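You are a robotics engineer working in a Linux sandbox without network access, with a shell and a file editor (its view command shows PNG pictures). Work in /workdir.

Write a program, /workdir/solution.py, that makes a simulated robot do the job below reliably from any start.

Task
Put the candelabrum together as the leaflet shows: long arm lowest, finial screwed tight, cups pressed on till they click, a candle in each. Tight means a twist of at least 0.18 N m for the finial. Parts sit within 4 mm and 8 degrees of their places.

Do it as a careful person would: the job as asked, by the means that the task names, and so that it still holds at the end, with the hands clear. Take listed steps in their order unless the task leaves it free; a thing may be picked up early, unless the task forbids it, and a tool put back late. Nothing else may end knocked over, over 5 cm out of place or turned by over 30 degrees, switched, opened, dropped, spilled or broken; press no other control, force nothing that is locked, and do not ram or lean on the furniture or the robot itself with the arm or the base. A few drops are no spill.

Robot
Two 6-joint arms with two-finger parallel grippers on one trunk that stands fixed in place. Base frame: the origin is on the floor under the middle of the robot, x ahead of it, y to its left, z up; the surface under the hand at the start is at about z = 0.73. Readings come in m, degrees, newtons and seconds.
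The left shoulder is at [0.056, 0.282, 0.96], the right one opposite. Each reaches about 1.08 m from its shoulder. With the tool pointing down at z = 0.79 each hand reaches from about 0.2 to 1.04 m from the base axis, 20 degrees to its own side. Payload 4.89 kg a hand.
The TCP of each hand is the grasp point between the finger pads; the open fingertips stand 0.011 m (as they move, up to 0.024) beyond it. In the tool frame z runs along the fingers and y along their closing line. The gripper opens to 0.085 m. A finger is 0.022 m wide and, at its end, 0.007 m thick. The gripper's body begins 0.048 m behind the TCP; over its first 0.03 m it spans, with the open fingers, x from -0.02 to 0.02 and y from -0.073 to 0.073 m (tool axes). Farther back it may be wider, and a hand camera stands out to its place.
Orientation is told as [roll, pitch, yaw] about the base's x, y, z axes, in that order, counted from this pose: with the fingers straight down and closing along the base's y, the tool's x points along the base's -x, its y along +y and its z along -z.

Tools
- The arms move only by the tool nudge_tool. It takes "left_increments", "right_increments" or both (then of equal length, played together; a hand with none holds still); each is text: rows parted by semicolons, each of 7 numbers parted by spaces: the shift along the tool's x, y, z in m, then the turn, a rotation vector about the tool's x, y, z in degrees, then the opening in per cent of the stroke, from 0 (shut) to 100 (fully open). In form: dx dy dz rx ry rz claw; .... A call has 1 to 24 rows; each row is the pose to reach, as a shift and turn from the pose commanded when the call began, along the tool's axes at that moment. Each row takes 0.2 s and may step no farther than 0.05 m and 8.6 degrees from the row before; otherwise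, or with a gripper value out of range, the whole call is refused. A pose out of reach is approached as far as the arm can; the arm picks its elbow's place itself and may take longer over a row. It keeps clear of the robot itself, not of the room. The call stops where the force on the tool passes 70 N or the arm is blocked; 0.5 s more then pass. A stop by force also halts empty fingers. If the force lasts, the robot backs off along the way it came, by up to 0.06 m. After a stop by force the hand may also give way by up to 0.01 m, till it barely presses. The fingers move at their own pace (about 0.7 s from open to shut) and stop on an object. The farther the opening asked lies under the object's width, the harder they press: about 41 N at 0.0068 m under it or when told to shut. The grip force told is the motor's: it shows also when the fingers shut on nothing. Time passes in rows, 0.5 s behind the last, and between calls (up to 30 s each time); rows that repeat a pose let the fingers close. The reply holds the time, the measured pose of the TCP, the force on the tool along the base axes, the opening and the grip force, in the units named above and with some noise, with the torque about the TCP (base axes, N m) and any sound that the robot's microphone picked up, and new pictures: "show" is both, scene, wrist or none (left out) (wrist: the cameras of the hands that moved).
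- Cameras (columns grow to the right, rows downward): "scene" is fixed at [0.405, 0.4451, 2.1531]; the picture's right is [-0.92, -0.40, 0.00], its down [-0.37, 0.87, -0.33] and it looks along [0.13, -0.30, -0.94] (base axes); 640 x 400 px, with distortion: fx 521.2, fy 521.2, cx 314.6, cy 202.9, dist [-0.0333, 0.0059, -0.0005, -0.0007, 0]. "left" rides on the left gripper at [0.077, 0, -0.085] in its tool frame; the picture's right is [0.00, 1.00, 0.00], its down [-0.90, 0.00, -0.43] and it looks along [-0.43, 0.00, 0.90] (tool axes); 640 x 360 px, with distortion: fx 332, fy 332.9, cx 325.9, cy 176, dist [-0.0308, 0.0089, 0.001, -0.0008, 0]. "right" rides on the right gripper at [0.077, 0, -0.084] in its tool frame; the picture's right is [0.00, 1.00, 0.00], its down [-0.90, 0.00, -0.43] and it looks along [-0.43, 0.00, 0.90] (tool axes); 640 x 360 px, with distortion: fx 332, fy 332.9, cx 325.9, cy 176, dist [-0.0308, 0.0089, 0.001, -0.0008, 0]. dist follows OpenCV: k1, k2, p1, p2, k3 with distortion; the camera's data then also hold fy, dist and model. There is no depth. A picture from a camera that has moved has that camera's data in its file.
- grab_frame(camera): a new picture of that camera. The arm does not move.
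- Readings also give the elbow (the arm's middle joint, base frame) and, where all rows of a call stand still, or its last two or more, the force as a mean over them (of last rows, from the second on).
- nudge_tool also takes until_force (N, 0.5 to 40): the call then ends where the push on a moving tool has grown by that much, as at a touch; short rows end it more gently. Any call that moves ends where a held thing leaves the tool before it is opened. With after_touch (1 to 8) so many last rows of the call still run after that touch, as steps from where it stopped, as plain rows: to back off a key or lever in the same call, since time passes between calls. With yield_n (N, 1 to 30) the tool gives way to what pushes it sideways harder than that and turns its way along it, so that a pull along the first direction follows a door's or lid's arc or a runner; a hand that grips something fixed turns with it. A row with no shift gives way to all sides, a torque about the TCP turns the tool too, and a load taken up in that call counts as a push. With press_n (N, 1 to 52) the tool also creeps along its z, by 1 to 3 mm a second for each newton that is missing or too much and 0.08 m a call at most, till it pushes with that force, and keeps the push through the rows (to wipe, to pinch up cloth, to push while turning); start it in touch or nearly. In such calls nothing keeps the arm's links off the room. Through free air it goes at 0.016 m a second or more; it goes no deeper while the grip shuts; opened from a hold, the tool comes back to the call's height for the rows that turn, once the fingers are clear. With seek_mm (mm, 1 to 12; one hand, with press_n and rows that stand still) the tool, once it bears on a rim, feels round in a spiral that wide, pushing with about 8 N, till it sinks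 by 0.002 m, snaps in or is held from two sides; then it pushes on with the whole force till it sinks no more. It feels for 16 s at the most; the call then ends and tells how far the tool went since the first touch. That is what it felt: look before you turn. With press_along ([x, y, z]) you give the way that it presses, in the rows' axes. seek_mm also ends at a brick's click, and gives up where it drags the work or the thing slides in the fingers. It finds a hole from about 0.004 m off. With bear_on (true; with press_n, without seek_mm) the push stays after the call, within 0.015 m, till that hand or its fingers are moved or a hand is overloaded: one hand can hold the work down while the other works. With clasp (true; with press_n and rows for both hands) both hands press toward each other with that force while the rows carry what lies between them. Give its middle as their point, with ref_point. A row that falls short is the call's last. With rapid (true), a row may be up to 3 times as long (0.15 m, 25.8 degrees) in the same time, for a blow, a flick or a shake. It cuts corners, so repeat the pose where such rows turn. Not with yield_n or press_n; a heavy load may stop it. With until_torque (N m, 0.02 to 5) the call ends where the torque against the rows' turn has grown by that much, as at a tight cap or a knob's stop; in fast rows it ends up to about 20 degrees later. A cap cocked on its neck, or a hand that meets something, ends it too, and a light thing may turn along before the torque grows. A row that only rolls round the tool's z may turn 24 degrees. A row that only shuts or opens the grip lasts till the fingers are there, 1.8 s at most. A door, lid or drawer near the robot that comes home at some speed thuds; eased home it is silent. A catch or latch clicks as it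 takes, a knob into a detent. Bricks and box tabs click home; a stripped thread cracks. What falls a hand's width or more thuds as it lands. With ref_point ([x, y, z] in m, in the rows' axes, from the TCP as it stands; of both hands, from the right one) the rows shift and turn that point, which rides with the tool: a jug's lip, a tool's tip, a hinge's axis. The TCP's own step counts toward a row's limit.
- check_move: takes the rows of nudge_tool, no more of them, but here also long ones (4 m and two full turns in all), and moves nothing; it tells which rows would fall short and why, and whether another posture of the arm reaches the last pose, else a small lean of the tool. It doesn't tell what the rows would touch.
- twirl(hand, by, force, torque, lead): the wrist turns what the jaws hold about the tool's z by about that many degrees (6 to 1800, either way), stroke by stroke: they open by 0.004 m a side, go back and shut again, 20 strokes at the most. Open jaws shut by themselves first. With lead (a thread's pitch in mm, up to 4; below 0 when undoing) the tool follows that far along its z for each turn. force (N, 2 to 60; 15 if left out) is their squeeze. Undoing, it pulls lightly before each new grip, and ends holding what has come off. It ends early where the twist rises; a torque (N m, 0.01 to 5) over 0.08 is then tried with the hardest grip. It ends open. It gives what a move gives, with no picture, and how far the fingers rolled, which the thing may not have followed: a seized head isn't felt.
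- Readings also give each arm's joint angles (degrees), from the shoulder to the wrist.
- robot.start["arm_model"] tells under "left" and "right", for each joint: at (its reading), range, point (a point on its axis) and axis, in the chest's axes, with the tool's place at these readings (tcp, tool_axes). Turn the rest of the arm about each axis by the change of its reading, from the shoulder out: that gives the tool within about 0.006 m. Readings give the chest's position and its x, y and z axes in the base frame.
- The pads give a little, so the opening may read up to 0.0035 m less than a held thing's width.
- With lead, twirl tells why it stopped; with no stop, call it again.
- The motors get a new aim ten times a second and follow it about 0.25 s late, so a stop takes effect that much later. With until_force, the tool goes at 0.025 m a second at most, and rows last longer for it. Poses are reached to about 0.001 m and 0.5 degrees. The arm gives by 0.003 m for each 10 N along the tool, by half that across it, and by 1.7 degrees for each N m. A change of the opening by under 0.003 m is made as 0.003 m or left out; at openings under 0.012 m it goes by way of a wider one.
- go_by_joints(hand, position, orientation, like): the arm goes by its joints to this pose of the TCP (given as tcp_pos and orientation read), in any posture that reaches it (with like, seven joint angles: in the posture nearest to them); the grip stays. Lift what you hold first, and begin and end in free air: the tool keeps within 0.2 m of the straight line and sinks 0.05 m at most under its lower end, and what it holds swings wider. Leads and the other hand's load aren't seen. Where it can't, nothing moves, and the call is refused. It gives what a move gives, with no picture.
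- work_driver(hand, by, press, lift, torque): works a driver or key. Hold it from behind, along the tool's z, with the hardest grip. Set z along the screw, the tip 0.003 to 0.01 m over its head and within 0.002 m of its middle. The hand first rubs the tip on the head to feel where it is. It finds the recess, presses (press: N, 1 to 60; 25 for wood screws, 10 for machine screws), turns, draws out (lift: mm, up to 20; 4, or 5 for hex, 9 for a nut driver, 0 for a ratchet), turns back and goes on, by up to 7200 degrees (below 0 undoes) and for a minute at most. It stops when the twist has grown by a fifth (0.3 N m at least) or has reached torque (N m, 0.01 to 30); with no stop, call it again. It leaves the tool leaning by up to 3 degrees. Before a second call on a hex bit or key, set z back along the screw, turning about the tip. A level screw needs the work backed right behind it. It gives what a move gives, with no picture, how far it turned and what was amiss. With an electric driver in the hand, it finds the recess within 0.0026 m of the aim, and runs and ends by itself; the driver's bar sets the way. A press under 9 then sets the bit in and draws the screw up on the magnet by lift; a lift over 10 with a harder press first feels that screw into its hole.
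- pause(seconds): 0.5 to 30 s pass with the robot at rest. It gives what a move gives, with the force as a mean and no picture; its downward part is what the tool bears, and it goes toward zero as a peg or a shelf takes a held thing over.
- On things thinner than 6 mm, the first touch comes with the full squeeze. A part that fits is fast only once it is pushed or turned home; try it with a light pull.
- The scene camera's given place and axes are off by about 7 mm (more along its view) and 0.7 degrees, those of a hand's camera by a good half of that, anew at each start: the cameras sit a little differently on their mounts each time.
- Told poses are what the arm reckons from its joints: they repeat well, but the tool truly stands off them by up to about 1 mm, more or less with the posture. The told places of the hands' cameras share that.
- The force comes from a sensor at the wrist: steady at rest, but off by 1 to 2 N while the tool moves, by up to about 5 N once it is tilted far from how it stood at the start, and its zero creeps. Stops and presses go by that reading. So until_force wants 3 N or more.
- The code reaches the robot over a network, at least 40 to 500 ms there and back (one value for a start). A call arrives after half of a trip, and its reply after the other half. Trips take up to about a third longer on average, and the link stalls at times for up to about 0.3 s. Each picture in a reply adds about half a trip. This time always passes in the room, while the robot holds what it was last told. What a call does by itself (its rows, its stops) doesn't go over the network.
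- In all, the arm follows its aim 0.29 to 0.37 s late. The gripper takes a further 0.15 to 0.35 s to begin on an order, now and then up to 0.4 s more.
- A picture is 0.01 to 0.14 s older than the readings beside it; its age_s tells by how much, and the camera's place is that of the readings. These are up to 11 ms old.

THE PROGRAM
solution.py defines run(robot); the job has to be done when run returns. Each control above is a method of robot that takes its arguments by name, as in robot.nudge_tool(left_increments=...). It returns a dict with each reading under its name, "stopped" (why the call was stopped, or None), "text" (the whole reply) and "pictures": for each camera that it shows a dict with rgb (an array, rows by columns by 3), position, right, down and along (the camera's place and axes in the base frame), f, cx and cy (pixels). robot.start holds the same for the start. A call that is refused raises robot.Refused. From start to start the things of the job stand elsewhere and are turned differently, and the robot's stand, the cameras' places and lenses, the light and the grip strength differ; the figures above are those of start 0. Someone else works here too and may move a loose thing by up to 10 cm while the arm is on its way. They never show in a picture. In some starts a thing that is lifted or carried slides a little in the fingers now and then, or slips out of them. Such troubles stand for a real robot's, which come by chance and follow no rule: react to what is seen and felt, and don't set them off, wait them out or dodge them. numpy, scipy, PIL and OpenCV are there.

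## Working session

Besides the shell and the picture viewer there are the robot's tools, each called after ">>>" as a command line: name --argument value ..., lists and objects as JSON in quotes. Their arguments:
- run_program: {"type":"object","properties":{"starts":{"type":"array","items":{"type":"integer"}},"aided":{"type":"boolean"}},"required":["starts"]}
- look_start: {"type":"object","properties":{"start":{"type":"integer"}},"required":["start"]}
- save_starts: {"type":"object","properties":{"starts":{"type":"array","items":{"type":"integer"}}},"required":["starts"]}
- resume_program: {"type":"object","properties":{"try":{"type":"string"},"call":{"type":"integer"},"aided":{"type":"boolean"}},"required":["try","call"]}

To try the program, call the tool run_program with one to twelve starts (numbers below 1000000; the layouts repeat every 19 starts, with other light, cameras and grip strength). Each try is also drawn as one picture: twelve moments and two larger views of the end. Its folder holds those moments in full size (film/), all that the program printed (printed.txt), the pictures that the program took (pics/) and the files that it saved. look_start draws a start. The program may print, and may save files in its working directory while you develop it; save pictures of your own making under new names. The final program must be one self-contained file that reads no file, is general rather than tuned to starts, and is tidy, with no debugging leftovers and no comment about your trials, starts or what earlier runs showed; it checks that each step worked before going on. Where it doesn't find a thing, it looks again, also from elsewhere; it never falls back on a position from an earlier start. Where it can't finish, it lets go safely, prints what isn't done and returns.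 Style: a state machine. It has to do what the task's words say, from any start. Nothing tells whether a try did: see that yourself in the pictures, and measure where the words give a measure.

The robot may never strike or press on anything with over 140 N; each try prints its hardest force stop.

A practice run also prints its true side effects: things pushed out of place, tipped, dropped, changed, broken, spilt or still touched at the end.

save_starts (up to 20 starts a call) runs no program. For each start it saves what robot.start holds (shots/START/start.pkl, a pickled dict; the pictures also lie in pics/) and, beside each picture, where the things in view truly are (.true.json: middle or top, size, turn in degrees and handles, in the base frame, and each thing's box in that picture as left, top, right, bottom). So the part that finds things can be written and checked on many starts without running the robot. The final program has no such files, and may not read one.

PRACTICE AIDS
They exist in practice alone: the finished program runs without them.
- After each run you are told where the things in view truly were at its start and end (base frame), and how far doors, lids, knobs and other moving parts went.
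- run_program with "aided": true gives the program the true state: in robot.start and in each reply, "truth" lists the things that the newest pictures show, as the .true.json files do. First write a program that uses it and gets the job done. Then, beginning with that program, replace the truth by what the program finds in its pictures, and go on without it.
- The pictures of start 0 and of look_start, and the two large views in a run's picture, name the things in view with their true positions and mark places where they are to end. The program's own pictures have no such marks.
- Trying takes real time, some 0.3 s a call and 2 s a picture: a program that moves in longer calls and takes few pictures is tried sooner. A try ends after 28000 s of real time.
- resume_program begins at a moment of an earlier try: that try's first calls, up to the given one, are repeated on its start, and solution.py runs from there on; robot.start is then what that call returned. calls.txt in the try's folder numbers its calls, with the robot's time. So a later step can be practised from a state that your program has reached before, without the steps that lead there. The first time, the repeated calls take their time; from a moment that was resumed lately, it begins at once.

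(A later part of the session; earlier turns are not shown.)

```bash
cd /workdir && ls runs/016_start100 && cut -c1-210 runs/016_start100/log.txt | grep -v "^  File\|^    ~\|^     " | head -150
```

```text
calls.txt
film
film.png
log.txt
pics
printed.txt
solution.py
views.pkl
SURVEY #0 t=0 cpu=1
   found [('cup', 0.87, 90), ('drip pan', 0.81, 2), ('drip pan', 0.81, 0), ('cup', 0.8, 91), ('drip pan', 0.79, 4), ('drip pan', 0.79, 1), ('cup', 0.78, 75), ('cup', 0.75, 89), ('long arm', 0.68, 4), ('candle',
PLAN long arm tilt 4 left cost 8.8 [902.5 115.9 763.4] yaw -76 lean -9 -> seat [755.3 -59.8 799.6]
APPROACH #145 t=188 cpu=29
   v39 seen long arm 0.86 [904.6 111.0 752.3] tilt 2 err [-0.4 -0.0 -1.7] tilt 2/3 yaw -0.1 -> err [-0.4 -0.0 -1.7] tilt 2/3 yaw -0.1
CARRY #169 t=249 cpu=32
   v40 load 0.89 moved [0.0 -0.1 -0.4] 0.4 deg err [-0.4 -0.3 -1.3] tilt 3/3 yaw -0.2
INSERT #173 t=255 cpu=33
   v41 load 0.90 moved [0.2 -0.0 0.0] 0.2 deg err [0.2 -0.5 -1.2] tilt 1/1 yaw 0.3
   v41 follow 0.66 moved [-0.0 0.1 -0.6] err [-0.7 0.3 -1.0] tilt 0/0 yaw -0.5
   v42 load 0.88 moved [-0.2 -0.1 -0.2] 0.3 deg err [0.6 -0.6 -2.0] tilt 0/0 yaw 0.2
   v42 follow 0.70 moved [0.1 -0.0 0.0] err [-0.7 0.2 -1.0] tilt 0/0 yaw -0.5
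   touch above goal 5.2 lat [-0.1 -0.3] [0.6, -0.7, -1.3]
   v43 follow 0.75 moved [-0.1 -0.1 0.1] err [-0.8 0.1 -0.9] tilt 0/0 yaw -0.3  yaw -0.3
   shows long arm on 0.83 err [-0.8 0.1 -0.9] tilt 0/0 yaw -0.3
PLAN short arm tilt 1 left cost 4.6 [774.3 178.2 763.0] yaw 70 lean 0 -> seat [755.2 -59.9 813.1]
APPROACH #192 t=280 cpu=34
   v45 seen short arm 0.71 [774.6 178.3 766.1] tilt 1 err [-0.4 0.3 0.1] tilt 1/0 yaw 0.0 -> err [-0.4 0.3 0.1] tilt 1/0 yaw 0.0
PLAN short arm tilt 1 left cost 4.6 [774.6 178.3 763.4] yaw 70 lean 1 -> seat [755.2 -59.9 813.1]
APPROACH #200 t=291 cpu=38
   v47 seen short arm 0.70 [774.7 178.3 765.5] tilt 0 err [-0.3 0.3 -0.5] tilt 0/0 yaw 0.0 -> err [-0.3 0.3 -0.5] tilt 0/0 yaw 0.0
PLAN short arm tilt 0 left cost 4.6 [774.7 178.2 762.8] yaw 70 lean 0 -> seat [755.2 -59.9 813.1]
APPROACH #206 t=300 cpu=42
   v49 seen short arm 0.70 [774.8 178.3 765.7] tilt 1 err [-0.2 0.3 -0.3] tilt 1/0 yaw 0.0 -> err [-0.2 0.3 -0.3] tilt 1/0 yaw 0.0
PLAN short arm tilt 1 left cost 4.6 [774.7 178.2 762.9] yaw 70 lean 0 -> seat [755.2 -59.9 813.1]
APPROACH #212 t=308 cpu=45
   v51 seen short arm 0.71 [774.7 178.3 765.8] tilt 1 err [-0.3 0.3 -0.2] tilt 1/0 yaw 0.1 -> err [-0.3 0.3 -0.2] tilt 1/0 yaw 0.1
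PLAN short arm tilt 1 left cost 4.6 [774.7 178.3 763.1] yaw 70 lean 1 -> seat [755.2 -59.9 813.1]
APPROACH #218 t=317 cpu=49
   v53 seen short arm 0.71 [774.7 178.4 765.9] tilt 1 err [-0.3 0.4 -0.1] tilt 1/0 yaw 0.0 -> err [-0.3 0.4 -0.1] tilt 1/0 yaw 0.0
CARRY #232 t=341 cpu=52
   v54 load 0.88 moved [-0.4 0.1 0.2] 0.1 deg err [-0.2 0.7 -1.0] tilt 1/0 yaw 0.0
INSERT #236 t=346 cpu=53
   v55 load 0.90 moved [0.1 0.0 0.0] 0.1 deg err [-0.4 -0.1 -0.4] tilt 0/1 yaw -0.5
   v55 follow 0.75 moved [0.2 0.1 0.2] err [-0.6 0.2 -0.7] tilt 0/0 yaw -0.3  yaw -0.3
   v56 load 0.88 moved [-0.1 -0.2 0.0] 0.1 deg err [-0.1 0.5 -0.9] tilt 0/1 yaw 0.0
   v56 follow 0.77 moved [-0.0 -0.1 -0.0] err [-0.6 0.1 -0.7] tilt 0/0 yaw -0.3  yaw -0.3
   touch above goal 5.4 lat [0.1 0.1] [0.1, -0.4, -1.4]
   v57 follow 0.76 moved [-0.1 0.3 0.0] err [-0.7 0.5 -0.7] tilt 0/0 yaw -0.2  yaw -0.3  yaw -0.2
   shows short arm on 0.85 err [-0.7 0.5 -0.7] tilt 0/0 yaw -0.2
PLAN cup tilt 91 right cost 28.0 [696.9 -257.5 767.4] yaw 75 lean -24 -> ('[660.0 -180.0 729.6]', None)
APPROACH #256 t=371 cpu=63
   v59 seen cup 0.75 [701.9 -240.9 752.3] tilt 90 err [-0.1 0.1 0.3] tilt 90/90 -> err [-0.1 0.1 0.3] tilt 90/90
CARRY #279 t=418 cpu=65
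   v60 load 0.58 moved [-0.1 -0.1 -0.5] 0.4 deg err [0.3 -0.2 -0.1] tilt 90/90
SET_DOWN #284 t=428 cpu=65
   v61 load 0.90 moved [0.3 -0.1 -0.5] 0.1 deg err [-0.2 -0.3 1.0] tilt 8/8
   touch above goal 9.0 lat [-0.1 0.6] [-2.3, 1.8, 1.6]
PLAN finial tilt 85 right cost 15.7 [709.2 -292.8 763.9] yaw 3 lean 48 -> ('[660.0 -600.0 729.6]', None)
APPROACH #295 t=442 cpu=66
   v63 seen finial 0.78 [701.2 -292.4 751.4] tilt 89 err [0.2 0.6 0.4] tilt 89/90 -> err [0.2 0.6 0.4] tilt 89/90
CARRY #318 t=474 cpu=67
   v64 load 0.73 moved [0.1 -0.1 0.0] 0.1 deg err [-0.3 -0.1 0.7] tilt 89/90
SET_DOWN #323 t=482 cpu=68
   v65 load 0.90 moved [-0.0 0.2 -0.1] 0.1 deg err [-0.3 0.6 0.6] tilt 0/2
   touch above goal 8.7 lat [0.3 -0.5] [0.6, -0.9, 0.4]
PLAN finial tilt 0 right cost 1.4 [660.4 -600.6 757.2] yaw -30 lean 0 -> seat [755.3 -59.5 827.3]
APPROACH #333 t=496 cpu=68
   v67 seen finial 0.67 [660.4 -600.9 750.1] tilt 0 err [0.3 0.2 0.2] tilt 1/0 -> err [0.4 0.1 0.1] tilt 0/0
CARRY #356 t=525 cpu=69
   v68 load 0.73 moved [-0.3 -0.2 -0.3] 0.1 deg err [0.6 -0.6 0.3] tilt 0/0
INSERT #360 t=532 cpu=69
   v69 load 0.71 moved [0.1 0.0 -0.1] 0.2 deg err [0.3 -0.0 -0.2] tilt 0/0
   v69 follow 0.70 moved [-0.0 -0.3 1.1] err [-0.7 0.2 0.3] tilt 0/0 yaw -0.2  yaw -0.3  yaw -0.1
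   v70 load 0.85 moved [-0.2 0.1 -0.1] 0.1 deg err [0.5 0.8 0.6] tilt 0/0
   v70 follow 0.77 moved [0.0 0.1 0.3] err [-0.7 0.2 0.7] tilt 0/0 yaw -0.2  yaw -0.3  yaw -0.1
   touch above goal 4.4 lat [0.7 -0.1] [0.1, 0.1, -1.3]
   v71 follow 0.75 moved [0.1 0.2 -0.0] err [-0.6 0.4 0.7] tilt 0/0 yaw -0.1  yaw -0.3  yaw -0.0
   shows finial on 0.79 err [-0.6 0.4 0.6] tilt 0/0
SCREW #379 t=553 cpu=71
   v72 follow 0.74 moved [-0.3 -0.2 -0.3] err [-0.9 0.2 0.4] tilt 0/0 yaw -0.2  yaw -0.3  yaw -0.0
   shows finial on 0.76 err [-0.9 0.2 0.3] tilt 0/0
   >> #397 twirl ['fingers rolled: 720.0', 'strokes: 6']
   >> #403 twirl ['fingers rolled: 720.0', 'strokes: 6']
   >> #408 twirl ['fingers rolled: 720.0', 'strokes: 6']
   >> #411 twirl ['fingers rolled: 27.0', 'strokes: 2', 'stopped: the twist at the wrist rose to the torque asked for']
   twist held True 29 calls
   v73 follow 0.75 moved [0.0 0.0 0.1] err [-0.9 0.2 0.5] tilt 0/0 yaw 0.8  yaw -0.4  yaw -0.1
   shows finial on 0.81 err [-0.9 0.2 1.0] tilt 0/0
PLAN drip pan tilt 1 right cost 1.6 [673.5 171.0 767.2] yaw 45 lean 0 -> seat [815.8 -29.1 858.5]
APPROACH #450 t=806 cpu=72
   v75 seen drip pan 0.67 [674.7 171.1 752.0] tilt 1 err [-0.3 0.1 1.0] tilt 1/0 -> err [-0.3 0.1 1.0] tilt 1/0
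CARRY #466 t=831 cpu=75
   v76 load 0.87 moved [-0.1 -0.1 0.1] 0.1 deg err [-0.4 -0.3 0.6] tilt 1/0
INSERT #470 t=836 cpu=75
   v77 load 0.80 moved [-1.6 0.1 2.7] 0.3 deg err [1.3 0.1 -2.8] tilt 0/1
   v77 follow 0.74 moved [0.3 -0.1 -0.2] err [-0.6 0.2 0.3] tilt 0/0 yaw 0.8  yaw -0.3  yaw -0.1
   v78 load 0.78 moved [0.2 0.0 0.1] 0.1 deg err [1.0 0.9 -2.5] tilt 0/1
   v78 follow 0.75 moved [-0.1 0.1 0.2] err [-0.6 0.2 0.6] tilt 0/0 yaw 0.8  yaw -0.3  yaw -0.1
   touch above goal 11.9 lat [0.7 0.2] [0.1, 1.0, 0.5]
   >> #480 nudge_tool ['the right tool went since the first touch: [0.0091, 0.0004, -0.0007]']
   v79 follow 0.37 moved [5.9 -0.4 -0.7] err [-3.7 -1.2 -0.1] tilt 0/0 yaw -1.0  yaw -1.8  yaw -1.2
   shows drip pan on 0.32 err [-3.0 -2.7 0.4] tilt 0/0
PLAN drip pan tilt 0 right cost 1.6 [666.1 105.4 767.0] yaw 75 lean 0 -> seat [804.3 -156.0 833.9]
APPROACH #485 t=864 cpu=77
   v81 seen drip pan 0.72 [667.2 106.9 749.3] tilt 4 err [0.2 1.9 -1.7] tilt 4/0 -> err [0.2 1.9 -1.7] tilt 4/0
CARRY #507 t=895 cpu=79
   v82 load 0.72 moved [0.6 0.0 -1.6] 4.6 deg err [0.1 1.5 -0.7] tilt 0/1
INSERT #511 t=901 cpu=79
   v83 load 0.83 moved [-0.3 0.1 1.4] 1.7 deg err [1.1 0.7 -1.6] tilt 2/1
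   v83 follow 0.74 moved [2.6 1.1 0.9] err [-1.1 -0.0 0.8] tilt 0/0 yaw 0.6  yaw -0.2 0 yaw 0.4
   v84 load 0.82 moved [-0.3 -0.1 -0.2] 0.0 deg err [0.7 0.2 -1.8] tilt 0/2
   v84 follow 0.75 moved [-0.0 -0.3 0.4] err [-1.1 -0.3 1.2] tilt 0/0 yaw 0.6  yaw -0.2 0 yaw 0.4
   touch above goal 13.1 lat [0.5 -0.0] [0.4, 1.1, 0.8]
   >> #527 nudge_tool ['the right tool went since the first touch: [-0.0001, 0.0003, -0.0101]', 'stopped in row 3 (right hand): it sank and bears again, or is held from two sides; the commanded pose is now the 
   v85 follow 0.71 moved [0.1 0.3 -1.2] err [-0.1 0.9 -0.0] tilt 0/0 yaw 1.3  yaw -0.4 0 yaw 0.2
   shows drip pan on 0.53 err [0.2 0.2 0.5] tilt 0/0
PLAN drip pan tilt 4 left cost 1.4 [688.7 302.5 766.6] yaw 45 lean 2 -> seat [718.6 35.7 834.0]
APPROACH #532 t=926 cpu=81
   v87 seen drip pan 0.77 [689.7 301.9 751.2] tilt 3 err [-0.3 -0.1 0.2] tilt 3/0 -> err [-0.3 -0.1 0.2] tilt 3/0
CARRY #556 t=963 cpu=83
   v88 load 0.79 moved [-0.1 -0.0 -0.2] 0.4 deg err [-0.0 0.3 -0.1] tilt 2/0
INSERT #560 t=968 cpu=83
   v89 load 0.81 moved [0.2 0.1 0.6] 0.3 deg err [-0.6 0.5 -0.7] tilt 0/2
   v89 follow 0.70 moved [-0.4 -0.4 -0.9] err [-0.5 0.6 -0.9] tilt 0/0 yaw 1.0  yaw -0.5  yaw -0.3
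   v90 load 0.81 moved [-2.5 -0.2 4.2] 3.7 deg err [1.9 -0.6 -5.3] tilt 4/3
   v90 follow 0.69 moved [0.0 0.0 0.2] err [-0.4 0.6 -0.7] tilt 0/0 yaw 1.0  yaw -0.5  yaw -0.2
   touch above goal 12.9 lat [-0.1 -0.0] [0.7, -0.8, 0.8]
   >> #572 nudge_tool ['the left tool went since the first touch: [0.0024, -0.0001, -0.0126]', 'stopped in row 3 (left hand): it sank and bears again, or is held from two sides; the commanded pose is now the me
   v91 follow 0.74 moved [-0.0 0.0 -0.3] err [-0.4 0.6 -1.0] tilt 0/0 yaw 0.9  yaw -0.8  yaw -0.2
   shows drip pan on 0.70 err [-0.2 -0.4 -0.5] tilt 0/0
PLAN drip pan tilt 2 left cost 1.4 [681.3 236.8 766.8] yaw 30 lean 1 -> seat [702.4 -89.0 857.0]
APPROACH #577 t=991 cpu=84
   v93 seen drip pan 0.72 [681.7 236.2 751.6] tilt 1 err [-0.3 -0.8 0.6] tilt 1/0 -> err [-0.3 -0.8 0.6] tilt 1/0
CARRY #593 t=1014 cpu=86
   v94 load 0.87 moved [-0.5 0.1 0.4] 0.4 deg err [-0.0 0.3 0.1] tilt 1/0
INSERT #597 t=1019 cpu=86
   v95 load 0.80 moved [0.1 0.0 0.3] 0.0 deg err [0.3 -0.3 -0.4] tilt 0/1
   v95 follow 0.68 moved [-0.1 0.1 0.4] err [-0.5 0.7 -0.6] tilt 0/0 yaw 0.8  yaw -0.8  yaw -0.3
   v96 load 0.81 moved [-0.6 -0.4 1.5] 0.9 deg err [0.6 -0.5 -1.8] tilt 1/1
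   v96 follow 0.68 moved [0.1 -0.0 0.0] err [-0.5 0.6 -0.6] tilt 0/0 yaw 0.9  yaw -0.7  yaw -0.3
   touch above goal 3.5 lat [0.3 -0.3] [1.0, -1.0, 1.0]
   v97 follow 0.68 moved [0.1 0.2 -0.5] err [-0.4 0.8 -1.1] tilt 0/0 yaw 0.9  yaw -0.6  yaw -0.5
   shows drip pan on 0.67 err [0.2 0.4 -0.6] tilt 0/0
PLAN cup tilt 0 right cost 1.8 [661.6 -181.4 769.2] yaw 15 lean 0 -> seat [825.0 -29.9 859.0]
APPROACH #611 t=1036 cpu=87
   v99 seen cup 0.51 [663.5 -181.5 754.3] tilt 173 err [1.5 -0.5 6.3] tilt 173/0 -> err [1.5 -0.5 6.3] tilt 173/0
PLAN cup tilt 89 right cost 16.4 [808.3 -293.4 766.3] yaw -135 lean -36 -> ('[720.0 -540.0 729.6]', None)
APPROACH #621 t=1054 cpu=89
   v101 seen cup 0.80 [795.3 -307.2 753.1] tilt 90 err [0.3 0.8 1.1] tilt 90/90 -> err [0.3 0.8 1.1] tilt 90/90
CARRY #640 t=1084 cpu=90
   v102 load 0.78 moved [-0.1 0.2 -0.3] 0.2 deg err [0.7 0.6 1.0] tilt 90/90
SET_DOWN #645 t=1093 cpu=90
   v103 load 0.89 moved [1.3 -0.4 5.3] 12.3 deg err [-1.6 3.7 -1.6] tilt 12/0
CARRY #647 t=1094 cpu=91
   v104 load 0.89 moved [-0.1 -0.1 0.1] 0.1 deg err [-1.6 3.7 -1.7] tilt 12/0
SET_DOWN #650 t=1098 cpu=91
   v105 load 0.88 moved [-0.0 0.2 0.2] 0.1 deg err [-2.7 2.9 -2.8] tilt 0/12
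   touch above goal 7.4 lat [-0.3 0.4] [-1.9, 1.6, 1.6]
PLAN cup tilt 0 right cost 1.8 [719.8 -539.5 769.2] yaw -15 lean 0 -> seat [825.0 -29.9 859.0]
```

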